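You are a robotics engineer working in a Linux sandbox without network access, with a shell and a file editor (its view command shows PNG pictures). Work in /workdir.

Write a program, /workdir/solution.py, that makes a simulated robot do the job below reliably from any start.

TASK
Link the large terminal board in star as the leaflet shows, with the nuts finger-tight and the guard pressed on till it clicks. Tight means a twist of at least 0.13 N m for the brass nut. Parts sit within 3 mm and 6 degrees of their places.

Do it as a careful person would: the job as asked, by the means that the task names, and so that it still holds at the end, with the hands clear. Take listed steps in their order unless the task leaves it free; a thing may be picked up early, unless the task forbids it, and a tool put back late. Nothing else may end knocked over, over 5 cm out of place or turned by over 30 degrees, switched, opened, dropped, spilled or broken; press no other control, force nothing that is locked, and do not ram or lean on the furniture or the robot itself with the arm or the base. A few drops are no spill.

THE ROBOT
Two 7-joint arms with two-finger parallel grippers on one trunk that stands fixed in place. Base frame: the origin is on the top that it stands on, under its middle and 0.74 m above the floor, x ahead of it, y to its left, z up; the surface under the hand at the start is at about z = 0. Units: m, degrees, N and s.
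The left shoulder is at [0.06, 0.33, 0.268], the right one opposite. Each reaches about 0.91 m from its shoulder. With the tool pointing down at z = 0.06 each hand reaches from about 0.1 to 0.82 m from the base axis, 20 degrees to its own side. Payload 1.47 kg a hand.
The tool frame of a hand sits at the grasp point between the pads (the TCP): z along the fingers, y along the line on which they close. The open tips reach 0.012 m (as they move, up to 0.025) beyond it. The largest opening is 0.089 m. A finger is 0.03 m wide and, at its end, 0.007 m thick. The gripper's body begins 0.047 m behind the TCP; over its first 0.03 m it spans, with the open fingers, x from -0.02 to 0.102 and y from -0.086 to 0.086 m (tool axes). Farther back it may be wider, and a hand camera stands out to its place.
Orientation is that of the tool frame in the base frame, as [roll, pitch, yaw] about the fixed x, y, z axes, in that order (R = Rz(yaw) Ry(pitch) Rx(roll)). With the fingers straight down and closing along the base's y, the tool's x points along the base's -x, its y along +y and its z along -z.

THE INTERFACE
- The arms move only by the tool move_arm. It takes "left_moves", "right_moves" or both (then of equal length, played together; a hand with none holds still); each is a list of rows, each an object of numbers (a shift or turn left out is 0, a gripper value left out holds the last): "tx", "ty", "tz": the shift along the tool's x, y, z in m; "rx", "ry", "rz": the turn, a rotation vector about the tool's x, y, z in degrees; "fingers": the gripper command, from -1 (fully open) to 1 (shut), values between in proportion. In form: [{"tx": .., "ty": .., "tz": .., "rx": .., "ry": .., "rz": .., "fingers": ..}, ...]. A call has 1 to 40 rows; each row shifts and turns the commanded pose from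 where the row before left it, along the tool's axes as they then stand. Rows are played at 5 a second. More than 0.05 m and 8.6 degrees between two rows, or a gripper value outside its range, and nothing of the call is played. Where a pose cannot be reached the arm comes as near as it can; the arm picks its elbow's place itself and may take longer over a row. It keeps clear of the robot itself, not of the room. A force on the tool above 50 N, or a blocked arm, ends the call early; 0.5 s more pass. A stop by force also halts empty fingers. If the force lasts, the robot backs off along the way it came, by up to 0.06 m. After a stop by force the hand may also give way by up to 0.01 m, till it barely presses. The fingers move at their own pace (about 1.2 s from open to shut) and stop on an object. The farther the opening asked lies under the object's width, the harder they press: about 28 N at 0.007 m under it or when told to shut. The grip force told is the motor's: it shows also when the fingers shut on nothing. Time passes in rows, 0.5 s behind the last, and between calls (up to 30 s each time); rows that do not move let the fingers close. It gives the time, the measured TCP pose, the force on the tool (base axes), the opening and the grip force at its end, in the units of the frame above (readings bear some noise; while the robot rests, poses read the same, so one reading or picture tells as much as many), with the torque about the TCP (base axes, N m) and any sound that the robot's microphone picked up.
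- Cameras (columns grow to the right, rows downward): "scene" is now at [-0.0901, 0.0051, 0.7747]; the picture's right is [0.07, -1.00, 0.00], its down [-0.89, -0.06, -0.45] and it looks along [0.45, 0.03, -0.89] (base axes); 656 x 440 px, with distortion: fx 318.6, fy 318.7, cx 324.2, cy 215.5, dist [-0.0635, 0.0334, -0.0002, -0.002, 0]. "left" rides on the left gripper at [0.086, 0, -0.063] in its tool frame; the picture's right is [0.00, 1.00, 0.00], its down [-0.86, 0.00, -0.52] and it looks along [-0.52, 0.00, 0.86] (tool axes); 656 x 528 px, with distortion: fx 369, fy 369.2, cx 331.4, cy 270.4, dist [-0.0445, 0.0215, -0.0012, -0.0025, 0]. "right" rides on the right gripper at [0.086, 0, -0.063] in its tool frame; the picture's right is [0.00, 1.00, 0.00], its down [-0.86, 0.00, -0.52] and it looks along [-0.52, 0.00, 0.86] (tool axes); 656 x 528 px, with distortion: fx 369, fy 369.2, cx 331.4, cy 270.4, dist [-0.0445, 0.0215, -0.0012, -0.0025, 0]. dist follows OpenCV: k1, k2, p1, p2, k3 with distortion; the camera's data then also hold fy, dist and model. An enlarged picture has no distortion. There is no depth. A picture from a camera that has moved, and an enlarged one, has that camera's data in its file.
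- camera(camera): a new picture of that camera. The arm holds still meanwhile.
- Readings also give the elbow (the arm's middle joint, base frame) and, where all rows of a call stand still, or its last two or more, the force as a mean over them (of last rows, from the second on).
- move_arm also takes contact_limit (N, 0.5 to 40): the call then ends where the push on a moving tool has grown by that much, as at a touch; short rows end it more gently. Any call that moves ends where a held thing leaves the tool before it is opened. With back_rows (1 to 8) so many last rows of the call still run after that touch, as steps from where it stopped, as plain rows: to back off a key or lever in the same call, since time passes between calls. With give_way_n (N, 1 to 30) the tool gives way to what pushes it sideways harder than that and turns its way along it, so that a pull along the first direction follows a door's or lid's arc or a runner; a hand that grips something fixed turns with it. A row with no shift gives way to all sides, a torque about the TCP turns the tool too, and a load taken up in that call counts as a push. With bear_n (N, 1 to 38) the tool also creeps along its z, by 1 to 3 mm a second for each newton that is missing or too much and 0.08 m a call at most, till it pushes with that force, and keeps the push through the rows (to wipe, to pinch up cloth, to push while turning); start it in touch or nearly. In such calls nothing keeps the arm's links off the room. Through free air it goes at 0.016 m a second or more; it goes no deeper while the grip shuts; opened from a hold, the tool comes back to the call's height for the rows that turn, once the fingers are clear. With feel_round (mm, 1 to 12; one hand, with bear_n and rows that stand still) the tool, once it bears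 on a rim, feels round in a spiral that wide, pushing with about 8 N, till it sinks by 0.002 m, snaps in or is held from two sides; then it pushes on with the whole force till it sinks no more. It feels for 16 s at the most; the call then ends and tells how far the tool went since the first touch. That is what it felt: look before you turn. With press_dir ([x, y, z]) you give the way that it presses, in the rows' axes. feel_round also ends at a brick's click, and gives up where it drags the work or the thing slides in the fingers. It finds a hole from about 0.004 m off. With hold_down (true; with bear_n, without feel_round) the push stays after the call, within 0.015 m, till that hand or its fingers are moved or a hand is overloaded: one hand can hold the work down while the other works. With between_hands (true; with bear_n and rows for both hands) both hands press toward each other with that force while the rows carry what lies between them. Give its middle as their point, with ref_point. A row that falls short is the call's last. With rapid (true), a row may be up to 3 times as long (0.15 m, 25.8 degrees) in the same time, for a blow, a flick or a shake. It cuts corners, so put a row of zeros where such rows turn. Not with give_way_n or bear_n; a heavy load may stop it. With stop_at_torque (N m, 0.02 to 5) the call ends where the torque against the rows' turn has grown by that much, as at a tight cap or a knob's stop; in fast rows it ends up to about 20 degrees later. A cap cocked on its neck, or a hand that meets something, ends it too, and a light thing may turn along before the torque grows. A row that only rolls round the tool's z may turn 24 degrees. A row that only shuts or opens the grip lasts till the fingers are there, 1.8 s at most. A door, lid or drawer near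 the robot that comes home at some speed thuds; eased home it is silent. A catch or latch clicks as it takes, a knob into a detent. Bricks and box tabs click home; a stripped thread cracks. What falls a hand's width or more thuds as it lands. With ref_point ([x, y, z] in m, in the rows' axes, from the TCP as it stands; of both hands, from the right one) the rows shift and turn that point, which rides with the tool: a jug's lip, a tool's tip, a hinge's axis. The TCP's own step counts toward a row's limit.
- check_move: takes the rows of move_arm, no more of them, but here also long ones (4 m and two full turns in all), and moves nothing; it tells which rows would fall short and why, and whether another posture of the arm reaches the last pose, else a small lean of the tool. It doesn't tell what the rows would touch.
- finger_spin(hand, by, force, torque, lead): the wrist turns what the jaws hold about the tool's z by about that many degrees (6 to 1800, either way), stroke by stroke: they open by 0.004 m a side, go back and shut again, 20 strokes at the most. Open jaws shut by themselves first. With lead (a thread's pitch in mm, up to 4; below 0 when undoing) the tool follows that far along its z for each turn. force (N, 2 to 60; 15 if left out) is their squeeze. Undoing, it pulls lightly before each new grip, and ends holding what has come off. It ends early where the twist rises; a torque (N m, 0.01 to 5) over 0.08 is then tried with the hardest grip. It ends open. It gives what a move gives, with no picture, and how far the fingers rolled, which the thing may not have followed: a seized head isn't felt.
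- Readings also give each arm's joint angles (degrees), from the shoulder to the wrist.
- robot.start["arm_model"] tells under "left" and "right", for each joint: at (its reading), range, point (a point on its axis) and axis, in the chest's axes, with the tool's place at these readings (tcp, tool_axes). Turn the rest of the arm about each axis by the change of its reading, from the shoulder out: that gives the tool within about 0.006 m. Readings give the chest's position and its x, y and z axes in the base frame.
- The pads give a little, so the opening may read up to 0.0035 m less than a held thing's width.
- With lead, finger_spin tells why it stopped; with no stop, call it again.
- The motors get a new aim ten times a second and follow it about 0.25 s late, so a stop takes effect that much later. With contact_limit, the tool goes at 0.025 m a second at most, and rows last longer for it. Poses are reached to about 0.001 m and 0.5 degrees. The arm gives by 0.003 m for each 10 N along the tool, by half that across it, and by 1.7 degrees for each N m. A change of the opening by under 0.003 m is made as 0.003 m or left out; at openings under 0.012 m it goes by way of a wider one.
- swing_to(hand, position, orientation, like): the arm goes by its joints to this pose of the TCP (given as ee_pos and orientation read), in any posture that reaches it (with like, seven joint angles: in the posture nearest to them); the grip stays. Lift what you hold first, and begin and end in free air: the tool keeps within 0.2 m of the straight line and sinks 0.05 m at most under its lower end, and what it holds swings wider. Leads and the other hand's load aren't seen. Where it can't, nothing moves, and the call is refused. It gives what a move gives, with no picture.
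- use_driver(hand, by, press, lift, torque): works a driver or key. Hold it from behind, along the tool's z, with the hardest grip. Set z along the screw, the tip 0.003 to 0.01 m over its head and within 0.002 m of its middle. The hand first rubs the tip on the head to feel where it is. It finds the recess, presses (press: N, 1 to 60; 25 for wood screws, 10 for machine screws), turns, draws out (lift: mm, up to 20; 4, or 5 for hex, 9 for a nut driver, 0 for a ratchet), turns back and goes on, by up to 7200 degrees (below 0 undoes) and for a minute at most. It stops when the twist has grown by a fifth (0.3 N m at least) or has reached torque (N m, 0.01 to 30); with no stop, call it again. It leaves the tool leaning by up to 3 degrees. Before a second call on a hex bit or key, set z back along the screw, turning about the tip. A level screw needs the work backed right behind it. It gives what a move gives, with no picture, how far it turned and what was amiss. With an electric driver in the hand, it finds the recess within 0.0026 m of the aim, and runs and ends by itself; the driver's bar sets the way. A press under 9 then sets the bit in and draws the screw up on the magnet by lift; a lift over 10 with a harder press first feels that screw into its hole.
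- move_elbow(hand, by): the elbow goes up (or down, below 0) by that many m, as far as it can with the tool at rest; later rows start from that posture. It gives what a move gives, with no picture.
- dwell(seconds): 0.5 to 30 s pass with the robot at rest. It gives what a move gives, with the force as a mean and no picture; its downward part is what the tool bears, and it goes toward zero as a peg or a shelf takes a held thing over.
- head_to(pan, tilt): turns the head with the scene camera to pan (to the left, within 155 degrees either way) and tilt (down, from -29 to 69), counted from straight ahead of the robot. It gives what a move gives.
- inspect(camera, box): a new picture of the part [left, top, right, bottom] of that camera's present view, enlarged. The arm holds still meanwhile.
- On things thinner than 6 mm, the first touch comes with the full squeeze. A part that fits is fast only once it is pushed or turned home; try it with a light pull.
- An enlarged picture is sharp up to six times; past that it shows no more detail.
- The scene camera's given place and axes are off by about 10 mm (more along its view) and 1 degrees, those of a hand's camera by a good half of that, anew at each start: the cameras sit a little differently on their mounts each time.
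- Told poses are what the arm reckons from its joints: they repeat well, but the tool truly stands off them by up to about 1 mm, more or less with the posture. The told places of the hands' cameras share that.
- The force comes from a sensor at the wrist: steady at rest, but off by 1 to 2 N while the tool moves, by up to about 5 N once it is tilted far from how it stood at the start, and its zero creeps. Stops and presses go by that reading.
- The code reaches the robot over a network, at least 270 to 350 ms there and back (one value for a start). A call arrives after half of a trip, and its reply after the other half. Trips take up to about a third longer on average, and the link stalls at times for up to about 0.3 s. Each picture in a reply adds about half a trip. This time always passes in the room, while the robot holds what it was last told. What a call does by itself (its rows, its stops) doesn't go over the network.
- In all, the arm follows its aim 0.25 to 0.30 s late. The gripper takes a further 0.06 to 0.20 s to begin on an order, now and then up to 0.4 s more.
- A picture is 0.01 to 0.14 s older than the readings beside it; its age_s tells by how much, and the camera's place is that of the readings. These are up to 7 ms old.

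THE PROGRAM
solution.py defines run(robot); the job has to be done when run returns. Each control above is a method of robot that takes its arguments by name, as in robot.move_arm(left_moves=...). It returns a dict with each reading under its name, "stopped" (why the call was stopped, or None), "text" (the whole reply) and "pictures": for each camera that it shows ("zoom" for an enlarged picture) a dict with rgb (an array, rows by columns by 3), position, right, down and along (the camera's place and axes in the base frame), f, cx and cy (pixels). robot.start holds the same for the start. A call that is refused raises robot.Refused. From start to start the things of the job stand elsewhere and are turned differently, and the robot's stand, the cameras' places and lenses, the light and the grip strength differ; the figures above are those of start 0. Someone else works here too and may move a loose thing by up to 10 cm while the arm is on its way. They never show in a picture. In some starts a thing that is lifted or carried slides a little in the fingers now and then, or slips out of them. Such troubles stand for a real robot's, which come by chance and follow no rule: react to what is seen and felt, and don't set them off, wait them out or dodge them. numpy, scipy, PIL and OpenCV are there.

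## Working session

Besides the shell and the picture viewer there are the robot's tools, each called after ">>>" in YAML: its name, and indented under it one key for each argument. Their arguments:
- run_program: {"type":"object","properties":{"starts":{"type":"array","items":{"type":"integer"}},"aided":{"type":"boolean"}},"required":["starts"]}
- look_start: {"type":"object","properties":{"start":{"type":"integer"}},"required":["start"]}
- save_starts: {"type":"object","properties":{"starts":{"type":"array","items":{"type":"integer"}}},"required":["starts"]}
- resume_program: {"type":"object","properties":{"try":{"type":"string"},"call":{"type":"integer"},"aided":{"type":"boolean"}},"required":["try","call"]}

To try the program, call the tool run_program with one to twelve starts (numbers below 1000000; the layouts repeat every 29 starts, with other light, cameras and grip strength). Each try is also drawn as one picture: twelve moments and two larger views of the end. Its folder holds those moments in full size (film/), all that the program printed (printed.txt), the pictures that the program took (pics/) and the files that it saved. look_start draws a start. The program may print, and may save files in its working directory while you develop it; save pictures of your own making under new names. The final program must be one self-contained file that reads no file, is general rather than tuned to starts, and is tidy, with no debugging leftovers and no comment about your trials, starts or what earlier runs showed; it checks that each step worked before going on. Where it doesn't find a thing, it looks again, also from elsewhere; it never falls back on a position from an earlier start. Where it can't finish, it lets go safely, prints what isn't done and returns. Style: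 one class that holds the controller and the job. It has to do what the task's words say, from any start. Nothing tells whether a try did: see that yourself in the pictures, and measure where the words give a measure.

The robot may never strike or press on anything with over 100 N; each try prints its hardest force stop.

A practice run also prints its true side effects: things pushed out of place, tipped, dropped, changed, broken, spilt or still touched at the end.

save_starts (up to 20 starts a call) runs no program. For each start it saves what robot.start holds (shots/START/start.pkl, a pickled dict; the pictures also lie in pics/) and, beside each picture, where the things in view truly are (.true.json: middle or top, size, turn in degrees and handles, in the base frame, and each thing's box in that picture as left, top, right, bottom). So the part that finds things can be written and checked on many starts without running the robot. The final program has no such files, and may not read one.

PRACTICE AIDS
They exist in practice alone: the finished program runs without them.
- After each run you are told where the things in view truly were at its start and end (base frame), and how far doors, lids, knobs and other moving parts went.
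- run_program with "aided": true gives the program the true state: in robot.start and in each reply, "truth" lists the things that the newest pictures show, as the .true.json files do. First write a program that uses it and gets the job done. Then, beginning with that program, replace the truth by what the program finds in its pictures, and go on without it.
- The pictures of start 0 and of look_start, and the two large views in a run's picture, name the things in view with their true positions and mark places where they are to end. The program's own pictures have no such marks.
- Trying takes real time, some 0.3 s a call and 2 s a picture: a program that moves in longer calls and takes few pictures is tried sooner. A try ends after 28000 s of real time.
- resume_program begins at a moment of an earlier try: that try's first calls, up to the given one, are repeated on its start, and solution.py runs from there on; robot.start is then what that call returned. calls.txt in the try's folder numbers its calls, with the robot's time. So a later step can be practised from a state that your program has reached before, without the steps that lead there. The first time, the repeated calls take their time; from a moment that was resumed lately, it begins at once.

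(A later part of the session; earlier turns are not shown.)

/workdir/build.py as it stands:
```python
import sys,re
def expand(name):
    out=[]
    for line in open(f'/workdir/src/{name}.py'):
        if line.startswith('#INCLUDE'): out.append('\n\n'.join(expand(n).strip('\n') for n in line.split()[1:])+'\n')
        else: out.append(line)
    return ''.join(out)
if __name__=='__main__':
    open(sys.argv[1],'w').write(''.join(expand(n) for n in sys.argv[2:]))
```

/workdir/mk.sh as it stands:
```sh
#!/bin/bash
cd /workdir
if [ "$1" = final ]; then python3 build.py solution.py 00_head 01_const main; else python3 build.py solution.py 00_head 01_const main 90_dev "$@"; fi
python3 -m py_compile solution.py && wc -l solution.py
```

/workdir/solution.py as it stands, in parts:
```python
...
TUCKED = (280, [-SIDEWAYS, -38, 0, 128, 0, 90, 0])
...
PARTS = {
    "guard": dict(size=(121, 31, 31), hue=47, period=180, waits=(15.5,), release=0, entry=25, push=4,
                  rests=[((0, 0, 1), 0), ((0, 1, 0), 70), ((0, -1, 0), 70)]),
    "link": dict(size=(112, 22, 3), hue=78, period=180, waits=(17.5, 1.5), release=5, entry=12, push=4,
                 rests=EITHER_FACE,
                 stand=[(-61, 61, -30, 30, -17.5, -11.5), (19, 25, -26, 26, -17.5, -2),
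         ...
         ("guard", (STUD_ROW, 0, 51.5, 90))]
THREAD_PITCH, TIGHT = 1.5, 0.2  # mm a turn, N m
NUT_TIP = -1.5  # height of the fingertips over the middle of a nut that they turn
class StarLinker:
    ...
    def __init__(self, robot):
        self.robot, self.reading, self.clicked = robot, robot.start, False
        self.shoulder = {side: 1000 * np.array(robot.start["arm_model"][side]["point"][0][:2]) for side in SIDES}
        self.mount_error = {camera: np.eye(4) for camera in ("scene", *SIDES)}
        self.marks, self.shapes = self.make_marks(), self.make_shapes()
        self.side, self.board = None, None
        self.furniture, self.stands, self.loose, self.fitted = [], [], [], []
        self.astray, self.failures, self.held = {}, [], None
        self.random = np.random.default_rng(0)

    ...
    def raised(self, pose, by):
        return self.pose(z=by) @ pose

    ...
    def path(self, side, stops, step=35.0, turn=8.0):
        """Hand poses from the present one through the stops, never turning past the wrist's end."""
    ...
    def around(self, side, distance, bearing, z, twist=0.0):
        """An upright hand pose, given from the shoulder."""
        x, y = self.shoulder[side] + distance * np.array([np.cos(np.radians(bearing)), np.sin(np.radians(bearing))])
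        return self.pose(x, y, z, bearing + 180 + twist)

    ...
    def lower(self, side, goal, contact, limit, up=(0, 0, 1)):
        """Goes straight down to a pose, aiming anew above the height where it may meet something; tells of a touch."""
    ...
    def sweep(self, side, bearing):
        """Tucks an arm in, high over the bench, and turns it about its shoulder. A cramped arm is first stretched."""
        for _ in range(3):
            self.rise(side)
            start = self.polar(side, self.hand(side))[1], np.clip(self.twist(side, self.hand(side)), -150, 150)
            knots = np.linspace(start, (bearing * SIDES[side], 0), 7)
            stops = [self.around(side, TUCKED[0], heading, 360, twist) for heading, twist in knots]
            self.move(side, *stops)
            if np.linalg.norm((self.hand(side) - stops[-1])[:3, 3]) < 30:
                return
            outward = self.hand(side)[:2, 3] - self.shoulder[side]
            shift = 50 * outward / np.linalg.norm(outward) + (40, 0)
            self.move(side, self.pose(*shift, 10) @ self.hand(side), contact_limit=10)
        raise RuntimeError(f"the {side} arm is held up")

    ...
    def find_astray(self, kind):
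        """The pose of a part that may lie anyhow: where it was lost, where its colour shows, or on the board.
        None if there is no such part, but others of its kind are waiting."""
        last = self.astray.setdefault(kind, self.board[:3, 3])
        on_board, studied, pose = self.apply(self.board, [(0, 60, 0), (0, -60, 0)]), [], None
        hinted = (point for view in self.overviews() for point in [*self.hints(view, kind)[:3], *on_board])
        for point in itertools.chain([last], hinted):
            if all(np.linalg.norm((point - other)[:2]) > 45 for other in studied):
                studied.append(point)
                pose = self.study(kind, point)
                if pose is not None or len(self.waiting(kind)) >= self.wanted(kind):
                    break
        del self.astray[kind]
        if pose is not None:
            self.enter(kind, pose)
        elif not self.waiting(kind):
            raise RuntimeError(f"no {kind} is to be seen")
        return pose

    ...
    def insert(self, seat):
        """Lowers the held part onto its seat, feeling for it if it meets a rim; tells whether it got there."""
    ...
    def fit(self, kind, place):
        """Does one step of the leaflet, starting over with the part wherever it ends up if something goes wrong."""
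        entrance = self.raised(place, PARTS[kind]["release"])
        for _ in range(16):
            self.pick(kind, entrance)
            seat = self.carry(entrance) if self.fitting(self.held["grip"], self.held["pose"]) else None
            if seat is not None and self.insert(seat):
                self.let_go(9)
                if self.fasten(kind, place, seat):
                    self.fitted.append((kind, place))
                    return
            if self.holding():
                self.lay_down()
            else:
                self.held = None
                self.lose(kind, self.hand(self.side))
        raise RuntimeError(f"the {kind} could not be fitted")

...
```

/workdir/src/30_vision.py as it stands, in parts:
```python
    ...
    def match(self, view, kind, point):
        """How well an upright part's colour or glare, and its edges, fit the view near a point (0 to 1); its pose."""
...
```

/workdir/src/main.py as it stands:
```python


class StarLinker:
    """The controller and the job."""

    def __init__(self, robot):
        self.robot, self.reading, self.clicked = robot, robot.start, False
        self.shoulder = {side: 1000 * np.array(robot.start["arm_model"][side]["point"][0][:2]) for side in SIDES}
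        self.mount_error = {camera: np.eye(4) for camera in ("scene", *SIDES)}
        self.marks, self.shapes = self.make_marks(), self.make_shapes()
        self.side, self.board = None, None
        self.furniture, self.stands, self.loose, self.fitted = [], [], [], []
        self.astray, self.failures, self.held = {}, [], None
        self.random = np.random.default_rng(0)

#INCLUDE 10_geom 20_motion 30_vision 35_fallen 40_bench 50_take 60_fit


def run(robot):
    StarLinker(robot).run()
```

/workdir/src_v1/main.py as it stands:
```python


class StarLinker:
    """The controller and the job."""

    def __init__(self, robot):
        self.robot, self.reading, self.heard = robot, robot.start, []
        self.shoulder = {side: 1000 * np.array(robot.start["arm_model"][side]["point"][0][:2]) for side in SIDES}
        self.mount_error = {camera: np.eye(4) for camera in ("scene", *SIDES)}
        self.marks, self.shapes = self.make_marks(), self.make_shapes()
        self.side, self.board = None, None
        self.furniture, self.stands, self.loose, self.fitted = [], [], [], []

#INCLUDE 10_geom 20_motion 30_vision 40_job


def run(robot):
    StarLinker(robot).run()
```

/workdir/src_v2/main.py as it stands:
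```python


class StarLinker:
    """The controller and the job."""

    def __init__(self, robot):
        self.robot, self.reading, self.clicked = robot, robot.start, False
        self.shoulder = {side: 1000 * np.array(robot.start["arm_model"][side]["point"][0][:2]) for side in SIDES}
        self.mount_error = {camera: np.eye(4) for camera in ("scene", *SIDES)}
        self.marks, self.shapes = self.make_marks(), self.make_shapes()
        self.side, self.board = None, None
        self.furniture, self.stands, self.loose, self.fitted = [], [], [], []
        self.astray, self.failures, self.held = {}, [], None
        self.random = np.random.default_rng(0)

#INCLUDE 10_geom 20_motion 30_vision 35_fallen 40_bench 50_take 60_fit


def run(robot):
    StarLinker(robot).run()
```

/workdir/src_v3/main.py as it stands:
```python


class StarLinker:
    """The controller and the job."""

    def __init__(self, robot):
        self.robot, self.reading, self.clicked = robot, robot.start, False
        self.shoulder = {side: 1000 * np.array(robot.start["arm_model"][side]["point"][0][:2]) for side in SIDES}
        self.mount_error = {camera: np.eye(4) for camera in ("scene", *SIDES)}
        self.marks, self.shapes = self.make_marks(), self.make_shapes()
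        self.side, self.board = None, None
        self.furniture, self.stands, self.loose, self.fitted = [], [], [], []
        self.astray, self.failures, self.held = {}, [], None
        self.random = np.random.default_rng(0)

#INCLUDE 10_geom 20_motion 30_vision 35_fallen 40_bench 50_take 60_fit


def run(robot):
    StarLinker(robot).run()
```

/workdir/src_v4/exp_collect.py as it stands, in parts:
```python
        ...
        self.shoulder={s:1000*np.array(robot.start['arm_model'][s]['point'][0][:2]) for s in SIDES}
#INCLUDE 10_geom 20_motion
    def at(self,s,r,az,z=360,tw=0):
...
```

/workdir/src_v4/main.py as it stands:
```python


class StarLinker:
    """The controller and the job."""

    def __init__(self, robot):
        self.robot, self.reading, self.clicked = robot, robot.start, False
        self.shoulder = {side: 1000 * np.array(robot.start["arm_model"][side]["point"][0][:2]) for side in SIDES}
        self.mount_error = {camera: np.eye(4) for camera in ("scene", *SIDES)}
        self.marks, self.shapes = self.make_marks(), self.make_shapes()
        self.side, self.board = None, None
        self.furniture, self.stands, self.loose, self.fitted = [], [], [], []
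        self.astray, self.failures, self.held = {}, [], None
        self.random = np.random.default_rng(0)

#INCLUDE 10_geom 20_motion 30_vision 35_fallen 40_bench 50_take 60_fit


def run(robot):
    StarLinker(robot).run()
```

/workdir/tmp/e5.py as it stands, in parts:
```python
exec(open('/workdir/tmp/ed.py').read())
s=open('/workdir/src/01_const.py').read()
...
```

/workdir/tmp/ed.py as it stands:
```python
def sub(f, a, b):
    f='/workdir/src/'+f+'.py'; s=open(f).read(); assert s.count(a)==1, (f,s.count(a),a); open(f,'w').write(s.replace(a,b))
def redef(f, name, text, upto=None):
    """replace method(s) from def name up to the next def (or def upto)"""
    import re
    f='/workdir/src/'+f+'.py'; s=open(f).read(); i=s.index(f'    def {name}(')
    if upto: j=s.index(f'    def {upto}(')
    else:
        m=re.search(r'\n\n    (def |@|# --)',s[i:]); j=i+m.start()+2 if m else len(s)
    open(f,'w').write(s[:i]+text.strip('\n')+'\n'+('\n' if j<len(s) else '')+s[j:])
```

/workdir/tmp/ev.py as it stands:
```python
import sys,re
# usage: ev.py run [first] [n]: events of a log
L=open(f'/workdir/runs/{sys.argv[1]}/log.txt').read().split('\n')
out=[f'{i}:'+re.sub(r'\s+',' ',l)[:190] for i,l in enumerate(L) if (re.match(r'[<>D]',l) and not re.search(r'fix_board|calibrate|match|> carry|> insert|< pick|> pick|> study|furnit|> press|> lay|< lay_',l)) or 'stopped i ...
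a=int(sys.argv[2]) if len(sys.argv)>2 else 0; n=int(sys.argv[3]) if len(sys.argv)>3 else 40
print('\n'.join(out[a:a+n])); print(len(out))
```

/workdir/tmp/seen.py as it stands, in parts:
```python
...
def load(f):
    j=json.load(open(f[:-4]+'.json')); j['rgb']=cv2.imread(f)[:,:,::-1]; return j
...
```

```bash
cd /workdir && sed -n 372,389p runs/034_start277/log.txt | cut -c1-200; cat src/91_quick.py src/92_drop.py
```

```text
< plan_grasp nut =  right cost 181 gap 24.6 grip 2 [ 353.3 -145.8   66.9  178.6   52.     0. ] (10.8s)
< drags 0
  #363 t919 move_arm r [24]  [ 353.6 -125.7  141.7  178.5   52.    -0.2] F [ 0.4 -0.4  0.3] g88.8 
  #364 t920 move_arm r [1]  [ 353.3 -145.7  141.9  178.7   51.8    0.1] F [ 0.1 -0.4  0.1] g24.3 
  #365 t924 move_arm r [3] {'contact_limit': 8} [ 353.5 -146.1   87.3  178.8   52.2    0.4] F [ 0.1 -0.4  0.4] g24.3 
  #366 t927 move_arm r [6] {'contact_limit': 8} [ 353.9 -146.    71.5  177.9   51.9   -0.7] F [ 0.9 -0.1  0.9] g24.3 ["stopped in row 6 (right hand): the force on the tool changed by as much as was as
  #367 t928 move_arm r [3]  [ 353.  -145.2  141.3  178.8   52.     0.4] F [ 0.4 -0.2  0.1] g24.3 
< take nut = False  (0.0s)
> study nut [ 364.  -146.    45.7]
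  #368 check: no right hand would fall short: row 3, 4 (row 3: joint 3, 5 at its end (1 is at the shoulder); short by 0.002 m and 8.0 degrees; another posture of the a
  #370 t934 move_arm r [22]  [ 356.4 -175.2  150.7   76.7   -0.1   -0.1] F [0.6 0.  0.2] g88.8 
  #371 camera {'camera': 'right'}
  #373 t939 move_arm r [14]  [ 394.  -153.   149.5  166.    -0.2    0. ] F [ 0.4 -0.1 -0.3] g88.8 
  #374 camera {'camera': 'right'}
  #376 t944 move_arm r [14]  [ 371.4 -117.1  149.6 -103.9   -0.1    0. ] F [ 0.4  0.  -0.1] g88.8 
  #377 camera {'camera': 'right'}
  #378 check: no right hand would fall short: row 2, 3, 4 (row 2: joint 6, 7 at its end (1 is at the shoulder); short by 0.01 m and 24.0 degrees; another posture of th
  #379 check: no right hand would fall short: row 3, 4, 5, 6 (row 3: joint 6, 7 at its end (1 is at the shoulder); short by 0.01 m and 24.0 degrees; another posture of
def _fasten(job, kind, place, seat, old=StarLinker.fasten):
    if kind in ('nut', 'guard'): job.rise(job.side); return True
    return old(job, kind, place, seat)
StarLinker.fasten = _fasten
STEPS[-1] = ('guard', (STUD_ROW, 0, 54.5, 90))
import random
DROPS = {'link': 0, 'nut': 1, 'barrier': 2, 'guard': 1}
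def _carry(job, seat, old=StarLinker.carry):
    kind = job.held['kind']; done = job.__dict__.setdefault('_dropped', [])
    if done.count((kind, len(job.fitted))) >= DROPS.get(kind, 0) / (2 if kind == 'barrier' else 1): return old(job, seat)
    done.append((kind, len(job.fitted))); rnd = random.Random(int(job.board[0, 3] * 1000) + len(done)); play = job.play
    def dropping(side, rows, **o):
        job.play = play
        i = int(len(rows) * rnd.uniform(0.1, 0.98)); rows = rows[:i + 2]; rows[i].update(job.jaws(job.held['grip']['size'][1] + 14))
        play(side, rows); job.set_gap(side, 0); log('DROPPED', kind, i)
        return 'dropped'
    job.play = dropping
    r = old(job, seat); job.play = play
    return r
StarLinker.carry = _carry
def _fit2(job, kind, place, old=StarLinker.fit):
    if kind not in DROPS: job.fitted.append((kind, place)); return
    job._studies = 0
    try: old(job, kind, place)
    except RuntimeError as e:
        print('FAILED', kind, e); log('< FAILED', kind, e); job.astray.pop(kind, None); job.held = None; job.fitted.append((kind, place))
StarLinker.fit = _fit2
def _study(job, kind, point, old=StarLinker.study):
    job._studies += 1
    if job._studies > 12: raise RuntimeError('dev: search cut short')
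    return old(job, kind, point)
StarLinker.study = _study
```

```bash
cd /workdir && ./mk.sh 91_quick 92_drop && awk 'length>120' src/[0-6]*.py src/main.py
```

```text
1660 solution.py
```

>>> run_program:
  starts: [278,279,280,281]
  aided: true

```text
start 278: the program ran to its end; ended at 1193 s after 572 calls; force stops 0; side effects: none; picture: runs/035_start278/film.png
truly, at the start (base frame, m): star link middle [0.34, 0.26, 0.018], turned 0.0 degrees; phase barrier middle [0.295, -0.152, 0.03], turned -90.0 degrees; phase barrier middle [0.295, -0.208, 0.03], turned -90.0 degrees; brass nut middle [0.183, 0.055, 0.005], turned -43.0 degrees; brass nut middle [0.252, 0.249, 0.005], turned -70.0 degrees; brass nut middle [0.388, 0.323, 0.005], turned 96.0 degrees; finger guard middle [0.41, -0.152, 0.016], turned 45.0 degrees; leaflet middle [0.595, -0.061, 0.133], turned -90.0 degrees
truly, at the end (base frame, m): star link middle [0.382, 0.05, 0.046], turned -90.0 degrees; phase barrier middle [0.322, -0.404, 0.024], turned 33.0 degrees; phase barrier middle [0.335, 0.028, 0.06], turned -90.0 degrees; brass nut middle [0.382, 0.095, 0.061], turned 60.0 degrees; brass nut middle [0.382, 0.05, 0.061], turned 180.0 degrees; brass nut middle [0.382, 0.005, 0.061], turned -60.0 degrees; finger guard middle [0.383, 0.05, 0.053], turned 90.0 degrees
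FAILED barrier the right arm is held up
All parts are in their places, but the guard was not heard to click.
t 1193.0 calls 571 astray []

start 279: the program ran to its end; ended at 1340 s after 627 calls; force stops 0; side effects: none; picture: runs/035_start279/film.png
truly, at the start (base frame, m): star link middle [0.34, 0.11, 0.018], turned 0.0 degrees; phase barrier middle [0.295, -0.302, 0.03], turned -90.0 degrees; phase barrier middle [0.295, -0.358, 0.03], turned -90.0 degrees; brass nut middle [0.427, 0.217, 0.005], turned -45.0 degrees; brass nut middle [0.208, -0.022, 0.005], turned 152.0 degrees; brass nut middle [0.486, 0.036, 0.005], turned -94.0 degrees; finger guard middle [0.472, -0.396, 0.016], turned -99.0 degrees; leaflet middle [0.665, -0.047, 0.133], turned -97.0 degrees
truly, at the end (base frame, m): star link middle [0.382, -0.099, 0.046], turned -90.0 degrees; phase barrier middle [0.335, -0.078, 0.06], turned -90.0 degrees; phase barrier middle [0.335, -0.122, 0.06], turned -90.0 degrees; brass nut middle [0.382, -0.145, 0.061], turned 0.0 degrees; brass nut middle [0.382, -0.055, 0.061], turned -60.0 degrees; finger guard middle [0.382, -0.1, 0.053], turned 90.0 degrees
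All parts are in their places, but the guard was not heard to click.
t 1339.4 calls 627 astray []

start 280: the program ran to its end; ended at 2468 s after 1133 calls; force stops 0; side effects: none; picture: runs/035_start280/film.png
truly, at the start (base frame, m): star link middle [0.34, 0.21, 0.018], turned 0.0 degrees; phase barrier middle [0.295, -0.202, 0.03], turned -90.0 degrees; phase barrier middle [0.295, -0.258, 0.03], turned -90.0 degrees; brass nut middle [0.437, 0.18, 0.005], turned 36.0 degrees; brass nut middle [0.45, 0.279, 0.005], turned -75.0 degrees; brass nut middle [0.228, 0.036, 0.005], turned -96.0 degrees; finger guard middle [0.104, -0.053, 0.016], turned 64.0 degrees; leaflet middle [0.679, -0.094, 0.133], turned -83.0 degrees
truly, at the end (base frame, m): phase barrier middle [0.335, 0.023, 0.06], turned 90.0 degrees; phase barrier middle [0.335, -0.023, 0.06], turned -90.0 degrees; finger guard middle [0.383, 0.0, 0.054], turned -89.0 degrees
FAILED nut no nut is to be seen
All parts are in their places, but the guard was not heard to click.
t 2468.1 calls 1133 astray []

start 281: the program ran to its end; ended at 3329 s after 2559 calls; force stops 0; side effects: none; picture: runs/035_start281/film.png
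truly, at the start (base frame, m): star link middle [0.24, 0.16, 0.018], turned 0.0 degrees; phase barrier middle [0.195, -0.252, 0.03], turned -90.0 degrees; phase barrier middle [0.195, -0.308, 0.03], turned -90.0 degrees; brass nut middle [0.354, 0.139, 0.005], turned -48.0 degrees; brass nut middle [0.281, 0.212, 0.005], turned 165.0 degrees; brass nut middle [0.209, 0.114, 0.005], turned -42.0 degrees; finger guard middle [0.344, -0.334, 0.016], turned 157.0 degrees; leaflet middle [0.528, -0.006, 0.133], turned -86.0 degrees
truly, at the end (base frame, m): star link middle [0.283, -0.05, 0.046], turned -90.0 degrees; phase barrier middle [0.235, -0.028, 0.06], turned 90.0 degrees; phase barrier middle [0.204, -0.343, 0.006], turned 90.0 degrees; brass nut middle [0.283, -0.095, 0.061], turned 60.0 degrees; brass nut middle [0.282, -0.005, 0.061], turned -60.0 degrees; finger guard middle [0.282, -0.05, 0.053], turned -90.0 degrees
FAILED barrier dev: search cut short
All parts are in their places, but the guard was not heard to click.
t 3328.4 calls 2559 astray []
```

```bash
cd /workdir; n=$(grep -n "FAILED" runs/035_start278/log.txt | head -1 | cut -d: -f1); sed -n "$((n-24)),$((n+6))p" runs/035_start278/log.txt | cut -c1-330
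```

```text
  #385 t810 move_arm r [6] {'contact_limit': 4} [ 494.2 -420.5   26.3  167.8   51.6   -0.4] F [ 0.   1.  -0.5] g52.4 ["stopped in row 6 (right hand): the force on the tool changed by as much as was asked; the commanded pose now lies on the row's line, as far along as the tool got"]
  #386 t811 move_arm r [1]  [ 494.  -420.7   28.4  167.8   51.6   -0.5] F [-0.1  1.  -1.4] g52.4 
  #387 t813 move_arm r [1]  [ 494.  -420.6   28.5  167.8   51.6   -0.5] F [ 0.2  1.1 -1.2] g39.9 
  #388 t815 move_arm r [3] {'contact_limit': 20} [ 494.  -420.7   49.6  167.8   51.6   -0.5] F [ 0.1  1.3 -1.5] g39.9 
< take barrier = True  (0.1s)
< pick = None  (11.7s)
> lay_down
< laying_route [ 343.7 -390.3   44.2 -147.2  -38.3   -0. ] [ 321.4 -404.7   24.   123.     0.    -0. ] (8.8s)
  #391 t829 move_arm r [18]  [ 343.3 -390.5   88.8 -147.3  -38.3    0.4] F [0.3 2.1 1.5] g39.9 
  #392 t831 move_arm r [2] {'contact_limit': 8} [ 343.7 -390.4   60.8 -146.8  -38.5   -0.4] F [0.5 1.7 1.6] g39.9 
  #393 t834 move_arm r [6] {'contact_limit': 3} [ 343.8 -389.3   45.9 -147.8  -38.3    0.4] F [0.5 2.  2.8] g39.9 ["stopped in row 6 (right hand): the force on the tool changed by as much as was asked; the commanded pose now lies on the row's line, as far along as the tool got"]
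  #394 t835 move_arm r [1]  [ 343.7 -390.6   45.7 -147.8  -38.2    0.4] F [0.7 1.9 2.3] g44.1 
  #395 t838 move_arm r [9]  [ 383.1 -365.    81.4 -147.8  -38.2    0.4] F [0.2 1.7 1.4] g44.1 
  #396 t839 move_arm r [3]  [ 344.1 -390.1  136.5 -146.7  -38.2   -0.4] F [0.5 1.4 1.9] g44.1 
< lay_down = None [] (8.9s)
> pick barrier [-25.   22.5  60.    0.    0.    0. ]
> study barrier [ 321.5 -403.6   25.6]
  #397 t840 move_arm r [1]  [ 344.4 -390.2  150.4 -146.8  -38.3   -0.4] F [0.4 1.7 1.6] g44.1 
  #398 t843 move_arm r [24]  [ 334.1 -386.5  322.9 -147.2   -6.2    0.5] F [0.4 1.1 0.6] g44.1 ['right hand out of reach, approached as far as the arm can: row 6 (row 6: joint 6, 7 at its end (1 is at the shoulder); short by 0.037 m and 6.0 degrees)']
  #399 t844 move_arm r [3] {'contact_limit': 10} [ 344.2 -387.   323.  -147.2   -6.3    0.5] F [0.5 1.1 0.4] g44.1 ['right hand out of reach, approached as far as the arm can: row 1 (row 1: joint 6, 7 at its end (1 is at the shoulder); short by 0.021 m and 0.0 degrees)']
  #400 t845 move_arm r [20]  [ 338.3 -384.3  339.1 -147.6   -2.5    0.5] F [0.5 1.2 0.6] g44.1 ['right hand out of reach, approached as far as the arm can: row 2 (row 2: joint 6, 7 at its end (1 is at the shoulder); short by 0.021 m and 3.0 degrees)']
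  #401 t847 move_arm r [3] {'contact_limit': 10} [ 348.  -384.6  338.9 -147.6   -2.5    0.5] F [-0.1  0.9  0.4] g44.1 ['right hand out of reach, approached as far as the arm can: row 1 (row 1: joint 6, 7 at its end (1 is at the shoulder); short by 0.021 m and 0.0 degrees)']
  #402 t848 move_arm r [19]  [ 341.3 -382.   348.2 -147.6   -0.7    0.3] F [0.4 1.1 0.5] g44.1 ['right hand out of reach, approached as far as the arm can: row 1 (row 1: joint 6, 7 at its end (1 is at the shoulder); short by 0.013 m and 1.0 degrees)']
  #403 t849 move_arm r [3] {'contact_limit': 10} [ 351.2 -382.5  348.  -147.6   -0.7    0.3] F [0.1 0.7 0.6] g44.1 ['right hand out of reach, approached as far as the arm can: row 1 (row 1: joint 6, 7 at its end (1 is at the shoulder); short by 0.021 m and 0.0 degrees)']
< FAILED barrier the right arm is held up
> fit barrier [-25.  -22.5  60.    0.    0.    0. ]
> pick barrier [-25.  -22.5  60.    0.    0.    0. ]
  #404 t856 move_arm r [19]  [ 125.9 -599.9  359.9  103.5    0.2   -0.1] F [0.7 1.2 0.4] g44.1 
  #405 t858 move_arm r [4]  [ 160.3 -727.7  360.3  104.1   -0.3    0.1] F [0.6 1.4 0.4] g44.1 
  #406 t864 swing_to r []  [ 127.7 -602.   360.3  104.     0.3    0.1] F [0.4 0.9 0.2] g44.1 
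  #407 t869 move_arm r [19]  [ 313.2 -211.5  361.3 -155.     0.3   -0.3] F [ 0.3  0.5 -0.1] g44.1 
```

```bash
cd /workdir && python3 tmp/ev.py 035_start281 0 200 | tail -62 | cut -c1-170; ls -l --time-style=full-iso runs/035_start*/log.txt runs/032_start*/log.txt | awk '{print $7,$9}'
```

```text
710:DROPPED barrier 2
711:< carry = None (0.1s)
734:< study = [ 203.8 -343.6 6. 3.5 -0.4 98.9] err [-0.2 -0.6 -0. ] yaw 3.5 tilt 99 q [0.93, 0.88] (11.2s)
739:< plan_grasp barrier = left cost 106 gap 52 grip 3 [ 204.5 -355.6 28. 93.5 0. 0. ] (0.5s)
745:< take barrier = False (0.0s)
774:< study = [ 203.9 -344. 6. -176.4 0.2 -98.8] err [-0.1 -1. -0. ] yaw 3.6 tilt 99 q [0.9, 0.88] (11.4s)
823:< plan_grasp barrier = none (4.3s)
824:< drags 69 2 [ 217.5 -358.5 31.8 90.1 0. 0. ] [ 0.1 -45. ]
930:< study = [ 203.9 -343.9 5.8 -176.5 0.5 -98.7] err [-0.1 -0.9 -0.2] yaw 3.5 tilt 99 q [0.89, 0.89] (11.4s)
979:< plan_grasp barrier = none (4.3s)
980:< drags 54 2 [ 217.5 -358.5 31.8 90.1 0. 0. ] [ 0.1 -45. ]
1086:< study = [ 203.9 -343.7 5.7 -176.4 0.2 -98.2] err [-0.1 -0.7 -0.3] yaw 3.6 tilt 99 q [0.89, 0.88] (10.7s)
1131:< plan_grasp barrier = none (3.0s)
1132:< drags 63 2 [ 217.5 -358.5 31.5 90.1 0. 0. ] [ 0.1 -45. ]
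1238:< study = [ 204. -343.9 5.8 3.5 -0.4 98.8] err [-0. -0.9 -0.2] yaw 3.5 tilt 99 q [0.9, 0.88] (11.0s)
1287:< plan_grasp barrier = none (4.0s)
1288:< drags 60 2 [ 217.5 -358.5 31.7 90.1 0. 0. ] [ 0.1 -45. ]
1394:< study = [ 203.9 -343.8 5.4 3.6 -0.4 98.8] err [-0.1 -0.8 -0.6] yaw 3.6 tilt 99 q [0.89, 0.88] (10.3s)
1431:< plan_grasp barrier = none (2.7s)
1432:< drags 63 2 [ 217.5 -358.5 31.3 90.1 0. 0. ] [ 0.1 -45. ]
1538:< study = [ 204. -343.6 5.7 3.7 -0.1 98.4] err [-0. -0.6 -0.3] yaw 3.7 tilt 99 q [0.9, 0.88] (10.3s)
1583:< plan_grasp barrier = none (3.0s)
1584:< drags 63 2 [ 217.5 -358.5 31.5 90.1 0. 0. ] [ 0.1 -45. ]
1690:< study = [ 204.1 -343.8 6. -176.5 0.4 -98.7] err [ 0.1 -0.8 -0. ] yaw 3.5 tilt 99 q [0.88, 0.88] (11.0s)
1735:< plan_grasp barrier = none (4.1s)
1736:< drags 60 2 [ 217.5 -358.5 31.9 90.1 0. 0. ] [ 0.1 -45. ]
1842:< study = [ 204. -343.7 5.5 -176.5 0.2 -98.4] err [-0. -0.7 -0.5] yaw 3.5 tilt 99 q [0.9, 0.89] (10.6s)
1879:< plan_grasp barrier = none (3.1s)
1880:< drags 72 2 [ 217.5 -358.5 31.3 90.1 0. 0. ] [ 0.1 -45. ]
1986:< study = [ 204. -343.8 6. 3.5 -0.6 98.8] err [ 0. -0.8 0. ] yaw 3.5 tilt 99 q [0.9, 0.87] (10.8s)
2035:< plan_grasp barrier = none (4.4s)
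2036:< drags 72 2 [ 217.5 -358.5 32. 90.1 0. 0. ] [ 0.1 -45. ]
2142:< study = [ 203.8 -343.8 5.5 -176.4 0.1 -98.6] err [-0.2 -0.8 -0.5] yaw 3.6 tilt 99 q [0.89, 0.88] (10.8s)
2183:< plan_grasp barrier = none (3.6s)
2184:< drags 54 2 [ 217.5 -358.5 31.3 90.1 0. 0. ] [ 0.1 -45. ]
2290:< study = [ 203.9 -344. 5.9 3.4 -0.8 98.8] err [-0.1 -1. -0.1] yaw 3.4 tilt 99 q [0.91, 0.89] (11.3s)
2339:< plan_grasp barrier = none (4.3s)
2340:< drags 72 2 [ 217.5 -358.5 32. 90.1 0. 0. ] [ 0.1 -45. ]
2421:< FAILED barrier dev: search cut short
2422:> fit guard [22.5 0. 54.5 90. 0. 0. ]
2428:< plan_grasp guard = right cost 2 gap 43 grip 0 [ 345.1 -333.4 38.5 157.3 0. 0. ] (0.4s)
2432:< settle guard = [0.71, [ 344.1 -334.5 15.5 157.4 0. 0. ]] err [ 0.1 -0.5 -0.5] yaw 0.4 tilt 0 (0.1s)
2433:< plan_grasp guard = right cost 1 gap 43 grip 0 [ 344.1 -334.5 38.5 157.4 0. 0. ] (0.3s)
2439:< take guard = True (0.0s)
2444:DROPPED guard 7
2445:< carry = None (0.1s)
2468:< study = [ 291.8 -238.1 15.9 -2. 0.4 179.9] err [-0.2 -0.1 -0.1] yaw -0.0 tilt 180 q [0.85, 0.87] (13.0s)
2469:< plan_grasp guard = right cost 75 gap 43 grip 1 [ 291.8 -238.1 48.4 178. 0. 0. ] (0.2s)
2476:< take guard = True (0.0s)
2479:< laying_route [ 343.2 -535.7 40.1 144.4 0. 56. ] [ 327. -557.6 21.8 -35.9 0.2 123.9] (1.3s)
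2509:< study = [ 336.5 -545.3 15.2 144.6 0. -89.5] err [-0.5 -1.3 0.2] yaw 0.6 tilt 90 q [0.93, 0.82] (11.6s)
2510:< plan_grasp guard = right cost 75 gap 43 grip 2 [ 336.5 -545.3 47.7 144.6 0. 0. ] (0.1s)
2517:< take guard = True (0.0s)
2520:< laying_route [ 343.2 -535.7 39.7 144. 0. 56. ] [ 327. -557.5 21.5 144. 0. -33.5] (2.4s)
2550:< study = [ 334.8 -547.2 15.1 -35.3 -0.1 0.2] err [-0.2 -1.2 -0.9] yaw 0.7 tilt 0 q [0.94, 0.76] (12.6s)
2551:< plan_grasp guard = right cost 5 gap 43 grip 0 [ 334.8 -547.2 38.1 144.7 0. 0. ] (0.1s)
2558:< take guard = True (0.0s)
2563:< carry = [ 22.5 0. 54.5 -90. 0. 0. ] (0.1s)
2567:< check_hold = None moved [ 0. 0. -0. 0. 0. 0.] err [ 0. 0.8 -0.9] yaw 0.3 tilt 0 (1.4s)
2570:< insert = True (1.4s)
2573:< fit = None [('guard', [0.282, -0.05, 0.053], -90.0, 0)] (44.3s)
160
05:16:22.675104332 runs/032_start256/log.txt
05:11:08.838337405 runs/032_start257/log.txt
05:13:19.418342178 runs/032_start258/log.txt
05:17:51.706352130 runs/032_start259/log.txt
05:15:29.242346923 runs/032_start260/log.txt
05:12:24.402340167 runs/032_start261/log.txt
05:12:19.962340005 runs/032_start262/log.txt
05:13:32.294342649 runs/032_start263/log.txt
05:13:43.050343042 runs/032_start264/log.txt
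05:12:49.438341082 runs/032_start265/log.txt
05:13:15.434342032 runs/032_start266/log.txt
05:15:21.414346637 runs/032_start267/log.txt
08:29:52.998773224 runs/035_start278/log.txt
08:33:14.284207745 runs/035_start279/log.txt
08:59:40.994838574 runs/035_start280/log.txt
09:47:54.970944346 runs/035_start281/log.txt
```

```bash
cd /workdir && sed -n '735,748p;775,782p;820,828p' runs/035_start281/log.txt | cut -c1-250; tail -qn1 runs/032_start*/printed.txt | tr '\n' ';'; ls -l --time-style=full-iso runs/032_start256/solution.py runs/032_start256/pics/000_scene.png | awk '{print $7,$9}'; sed -n 825,905p runs/035_start281/log.txt | cut -c1-110 | sed 's/#[0-9]*//' | sort | uniq -c | sort -rn | head -8
```

```text
< study = [ 203.8 -343.6    6.     3.5   -0.4   98.9] err [-0.2 -0.6 -0. ] yaw 3.5 tilt 99 q [0.93, 0.88] (11.2s)
  #684 t1386 move_arm r [19]  [ 128.4 -601.2  361.8  104.     0.3    0.1] F [ 0.   0.  -0.5] g89.0 
  #685 t1390 swing_to r []  [ 158.7 -727.9  360.9  103.9    0.1    0.1] F [ 0.3  0.  -0.3] g89.0 
  #686 t1394 swing_to l []  [ 127.5  601.2  360.2 -104.1    0.     0. ] F [ 0.3 -0.4 -0.9] g25.3 
  #687 t1399 move_arm l [19]  [314.  212.2 359.8 154.8  -0.1  -0.4] F [ 0.5  0.  -1.1] g25.3 
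< plan_grasp barrier =  left cost 106 gap 52 grip 3 [ 204.5 -355.6   28.    93.5    0.     0. ] (0.5s)
  #689 t1406 move_arm l [21]  [ 226.9 -356.   108.    93.6    0.3    0.1] F [ 0.6 -0.2 -0.3] g88.3 
  #690 t1408 move_arm l [1]  [ 213.5 -355.7  104.3   93.6    0.3    0.1] F [ 0.5 -0.6 -1.1] g52.5 ["left hand out of reach, approached as far as the arm can: row 1 (row 1: the arm would meet the robot's body; short by 0.01 m and 0.0 degrees)"]
  #691 t1411 move_arm l [3] {'contact_limit': 8} [ 204.8 -355.5   49.2   93.6   -0.2    0. ] F [ 0.6 -0.4 -0.8] g52.5 
  #692 t1413 move_arm l [6] {'contact_limit': 8} [ 204.9 -355.4   48.2   93.6   -0.2    0. ] F [ 0.2 -0.4 -0.7] g52.5 ["left hand out of reach, approached as far as the arm can: row 3 (row 3: the arm would meet the robot's body; short by 0.004 m and 
  #693 t1416 move_arm l [2]  [ 204.8 -355.5   80.8   93.4    0.2   -0.1] F [ 0.3 -0.2 -0.9] g52.5 ["left hand out of reach, approached as far as the arm can: row 2 (row 2: the arm would meet the robot's body; short by 0.023 m and 0.0 degrees)"]
< take barrier = False  (0.0s)
> study barrier [ 203.8 -343.6    6. ]
  #694 t1418 move_arm l [2]  [ 204.8 -355.3  149.5   93.4    0.1   -0.2] F [ 0.   0.2 -1. ] g52.5 
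< study = [ 203.9 -344.     6.  -176.4    0.2  -98.8] err [-0.1 -1.  -0. ] yaw 3.6 tilt 99 q [0.9, 0.88] (11.4s)
  #729 check: no right hand would fall short: row 4, 5 (row 4: the arm would meet the robot's body; short by 0.008 m and 0.0 degrees; no clear posture reaches the last
  #730 check: no right hand would fall short: row 7, 8 (row 7: the arm would meet the robot's body; short by 0.008 m and 0.0 degrees; no clear posture reaches the last
  #731 check: no right hand would fall short: row 4, 5 (row 4: the arm would meet the robot's body; short by 0.008 m and 0.0 degrees; no clear posture reaches the last
  #732 check: no right hand would fall short: row 7, 8 (row 7: the arm would meet the robot's body; short by 0.008 m and 0.0 degrees; no clear posture reaches the last
  #733 check: no right hand would fall short: row 3, 4, 6, 7 (row 3: joint 2, 4 at its end (1 is at the shoulder); short by 0.007 m and 35.0 degrees; no clear posture 
  #734 check: no right hand would fall short: row 7, 8 (row 7: the arm would meet the robot's body; short by 0.008 m and 0.0 degrees; no clear posture reaches the last
  #735 check: no right hand would fall short: row 6, 7 (row 6: the arm would meet the robot's body; short by 0.008 m and 0.0 degrees; no clear posture reaches the last
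  #773 check: no left hand would fall short: row 5, 6 (row 5: the arm would meet the other arm; short by 0.006 m and 0.0 degrees; no clear posture reaches the last pos
  #774 check: no left hand would fall short: row 7, 8 (row 7: the arm would meet the other arm; short by 0.006 m and 0.0 degrees; no clear posture reaches the last pos
  #775 check: no left hand would fall short: row 3, 4, 5, 6 (row 3: the arm would meet the other arm; short by 0.05 m and 5.0 degrees; no clear posture reaches the las
  #776 check: no left hand would fall short: row 5, 6, 7, 8 (row 5: the arm is stretched; short by 0.062 m and 6.0 degrees; no clear posture reaches the last pose from
< plan_grasp barrier =  none (4.3s)
< drags 69 2 [ 217.5 -358.5   31.8   90.1    0.     0. ] [  0.1 -45. ]
  #777 check: no left hand would fall short: row 6 (row 6: the arm is stretched; short by 0.024 m and 0.0 degrees; no clear posture reaches the last pose from here; it
  #778 check: no left hand would fall short: row 8 (row 8: the arm is stretched; short by 0.025 m and 0.0 degrees; no clear posture reaches the last pose from here; it
  #779 check: no left hand would fall short: row 3, 4, 5, 6 (row 3: the arm is stretched; short by 0.073 m and 8.0 degrees; no clear posture reaches the last pose from
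t 1109.4 calls 292 astray [];t 980.5 calls 257 astray [];t 1022.1 calls 258 astray [];t 1165.7 calls 337 astray [];t 1090.8 calls 306 astray [];t 1003.3 calls 254 astray [];t 984.3 calls 256 astray [];t 982.0 calls 270 astray [];t 1081.1 calls 296 astray [];t 1010.6 calls 264 astray [];t 1047.8 calls 300 astray [];t 1100.0 calls 297 astray [];00:00:00.000000000 runs/032_start256/pics/000_scene.png
04:46:10.226327842 runs/032_start256/solution.py
     20    check: no left hand would fall short: row 3, 4, 5, 6 (row 3: the arm would meet the other arm; short by
      6    check: no left hand would fall short: row 5, 6, 7, 8 (row 5: the arm is stretched; short by 0.104 m and
      6    check: no left hand would fall short: row 3, 4, 5, 6 (row 3: the arm is stretched; short by 0.073 m and
      4    check: no left hand would fall short: row 6 (row 6: the arm is stretched; short by 0.024 m and 0.0 degr
      4    check: no left hand would fall short: row 5, 6, 7, 8 (row 5: the arm is stretched; short by 0.08 m and 
      3    check: no left hand would fall short: row 8 (row 8: the arm is stretched; short by 0.024 m and 0.0 degr
      3    check: no left hand would fall short: row 6, 7, 8 (row 6: the arm would meet the robot's body; short by
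      3    check: no left hand would fall short: row 5, 8 (row 5: the arm would meet the other arm; short by 0.003
```

```bash
cd /workdir && python3 tmp/ev.py 035_start280 0 200 | cut -c1-150 | grep -n -E "DROP|study|FAILED|take|drags|> fit" | head -40; for r in 032 033 034 035; do for f in runs/${r}_start*/log.txt; do python3 - "$f" <<'E'
import sys,re
t=0;t0=0;out=[]
for l in open(sys.argv[1]):
    m=re.match(r'  #\d+ t(\d+)',l)
    if m: t=int(m[1])
    if l.startswith('> fit'): t0=t;k=l.split()[2]
    if l.startswith('< fit') and t-t0>330: out.append(f'{k}:{t-t0}')
if out: print(sys.argv[1][5:17],*out)
E
done; done
```

```text
1:32:> fit link [22.5 0. 45.5 90. 0. 0. ]
6:67:< take link = True (0.0s)
12:87:> fit nut [22.5 45. 52. 0. 0. 0. ]
16:101:< take nut = True (0.0s)
17:106:DROPPED nut 6
19:118:< study = None q [0.44] (11.6s)
21:141:< study = None q [0.36] (10.7s)
22:151:< study = None q [0.35] (11.2s)
23:173:< study = [382.3 45.7 61.7 60. -0.4 0.2] err [0.3 0.7 0.7] yaw 0.0 tilt 0 q [0.53, 0.91] (12.5s)
25:181:< take nut = True (0.0s)
30:198:> fit nut [22.5 0. 52. 0. 0. 0. ]
34:212:< take nut = True (0.0s)
35:217:DROPPED nut 7
37:229:< study = None q [0.42] (12.3s)
39:252:< study = None q [0.33] (13.4s)
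40:262:< study = None q [0.35] (13.2s)
41:284:< study = None q [0.47, 0.45] (14.0s)
42:294:< study = None q [0.41] (13.3s)
43:308:< study = None q [0.29] (13.1s)
44:331:< study = None q [0.45] (13.1s)
48:358:< take nut = True (0.0s)
53:375:> fit nut [ 22.5 -45. 52. 0. 0. 0. ]
55:498:< study = None q [0.38] (12.5s)
57:522:< study = None q [0.44] (12.6s)
58:532:< study = None q [0.37] (12.4s)
59:542:< study = None q [0.4] (12.3s)
60:552:< study = None q [0.4] (12.4s)
61:566:< study = None q [0.3] (13.2s)
62:593:< study = None q [0.45] (13.2s)
63:614:< study = None q [0.21] (13.6s)
64:621:< FAILED nut no nut is to be seen
65:622:> fit barrier [-25. 22.5 60. 0. 0. 0. ]
69:636:< take barrier = True (0.0s)
70:641:DROPPED barrier 7
72:665:< study = [ 372.6 -15.4 61.5 -123.7 35.1 -95.2] err [ 0.6 0.6 -0.5] yaw 81.3 tilt 94 q [0.63, 0.77] (11.5s)
74:673:< take barrier = True (0.0s)
76:706:< study = [ 448.6 -328.3 2.7 177.6 0.4 -91.1] err [0.6 0.7 0.7] yaw 68.6 tilt 90 q [0.91, 0.91] (11.2s)
78:715:< take barrier = True (0.0s)
80:748:< study = [ 411.8 -484.9 24.5 -115.3 -0.2 0.1] err [1.8 1.1 0.5] yaw -1.3 tilt 0 q [0.83, 0.91] (10.8s)
82:756:< take barrier = True (0.0s)
032_start259 nut:342
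033_start247 guard:549
033_start250 barrier:373 guard:489
033_start268 link:398
033_start269 guard:426
033_start270 link:353 guard:437
033_start271 barrier:609 guard:339
033_start272 barrier:550 guard:396
033_start273 barrier:379 guard:335
034_start274 nut:544 nut:522 barrier:532
034_start275 barrier:649
034_start276 barrier:339
034_start277 nut:429 barrier:890 guard:432
034_start278 nut:580 nut:411
034_start279 nut:394 barrier:529 barrier:406
034_start280 nut:473 barrier:374
034_start281 nut:363
035_start280 nut:426 guard:501
035_start281 nut:377 barrier:432 guard:346
```

```bash
cd /workdir && python3 - <<'E'
exec(open('tmp/ed.py').read())
sub('20_motion','''        """Tucks an arm in, high over the bench, and turns it about its shoulder. A cramped arm is first stretched."""
        for _ in range(3):
''','''        """Tucks an arm in, high over the bench, and turns it about its shoulder. A cramped arm is first stretched,
        and a flipped wrist, which bends less far, passes lower."""
        for height in (360, 310, 310, 290, 290):
''')
sub('20_motion','self.around(side, TUCKED[0], heading, 360, twist)','self.around(side, TUCKED[0], heading, height, twist)')
sub('01_const','''THREAD_PITCH, TIGHT =''','''PATIENCE = 1100  # s spent on one step, after which a part that has gone astray is given up
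THREAD_PITCH, TIGHT =''')
sub('main','self.astray, self.failures, self.held = {}, [], None','self.astray, self.failures, self.held, self.begun = {}, [], None, 0.0')
sub('60_fit','''        entrance = self.raised(place, PARTS[kind]["release"])
''','''        entrance, self.begun = self.raised(place, PARTS[kind]["release"]), self.reading["time"]
''')
sub('40_bench','''        for point in itertools.chain([last], hinted):
''','''        for point in itertools.chain([last], hinted):
            if self.reading["time"] > self.begun + PATIENCE:
                raise RuntimeError(f"the {kind} could not be recovered")
''')
E
./mk.sh final && awk 'length>120' solution.py; grep -n -i -E "truth|DROP|open\(|log\(\"|import " solution.py; python3 -m pyflakes solution.py 2>&1 | head; python3 - <<'E'
import pickle,glob,sys
sys.path.insert(0,'/workdir'); import solution
s=pickle.load(open(glob.glob('/workdir/shots/*/start.pkl')[0],'rb')); print(s['time'], s['left_joint angles'])
E
cp -r src src_v5; cp solution.py solution_v5.py
```

```text
1555 solution.py
8:import functools
9:import itertools
10:import re
12:import cv2
13:import numpy as np
14:from scipy.optimize import least_squares
15:from scipy.spatial import ConvexHull
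16:from scipy.spatial.transform import Rotation
python3.13: No module named pyflakes
0.0 [27.8, 5.4, 10.1, 92.4, -0.9, 82.3, -142.1]
```

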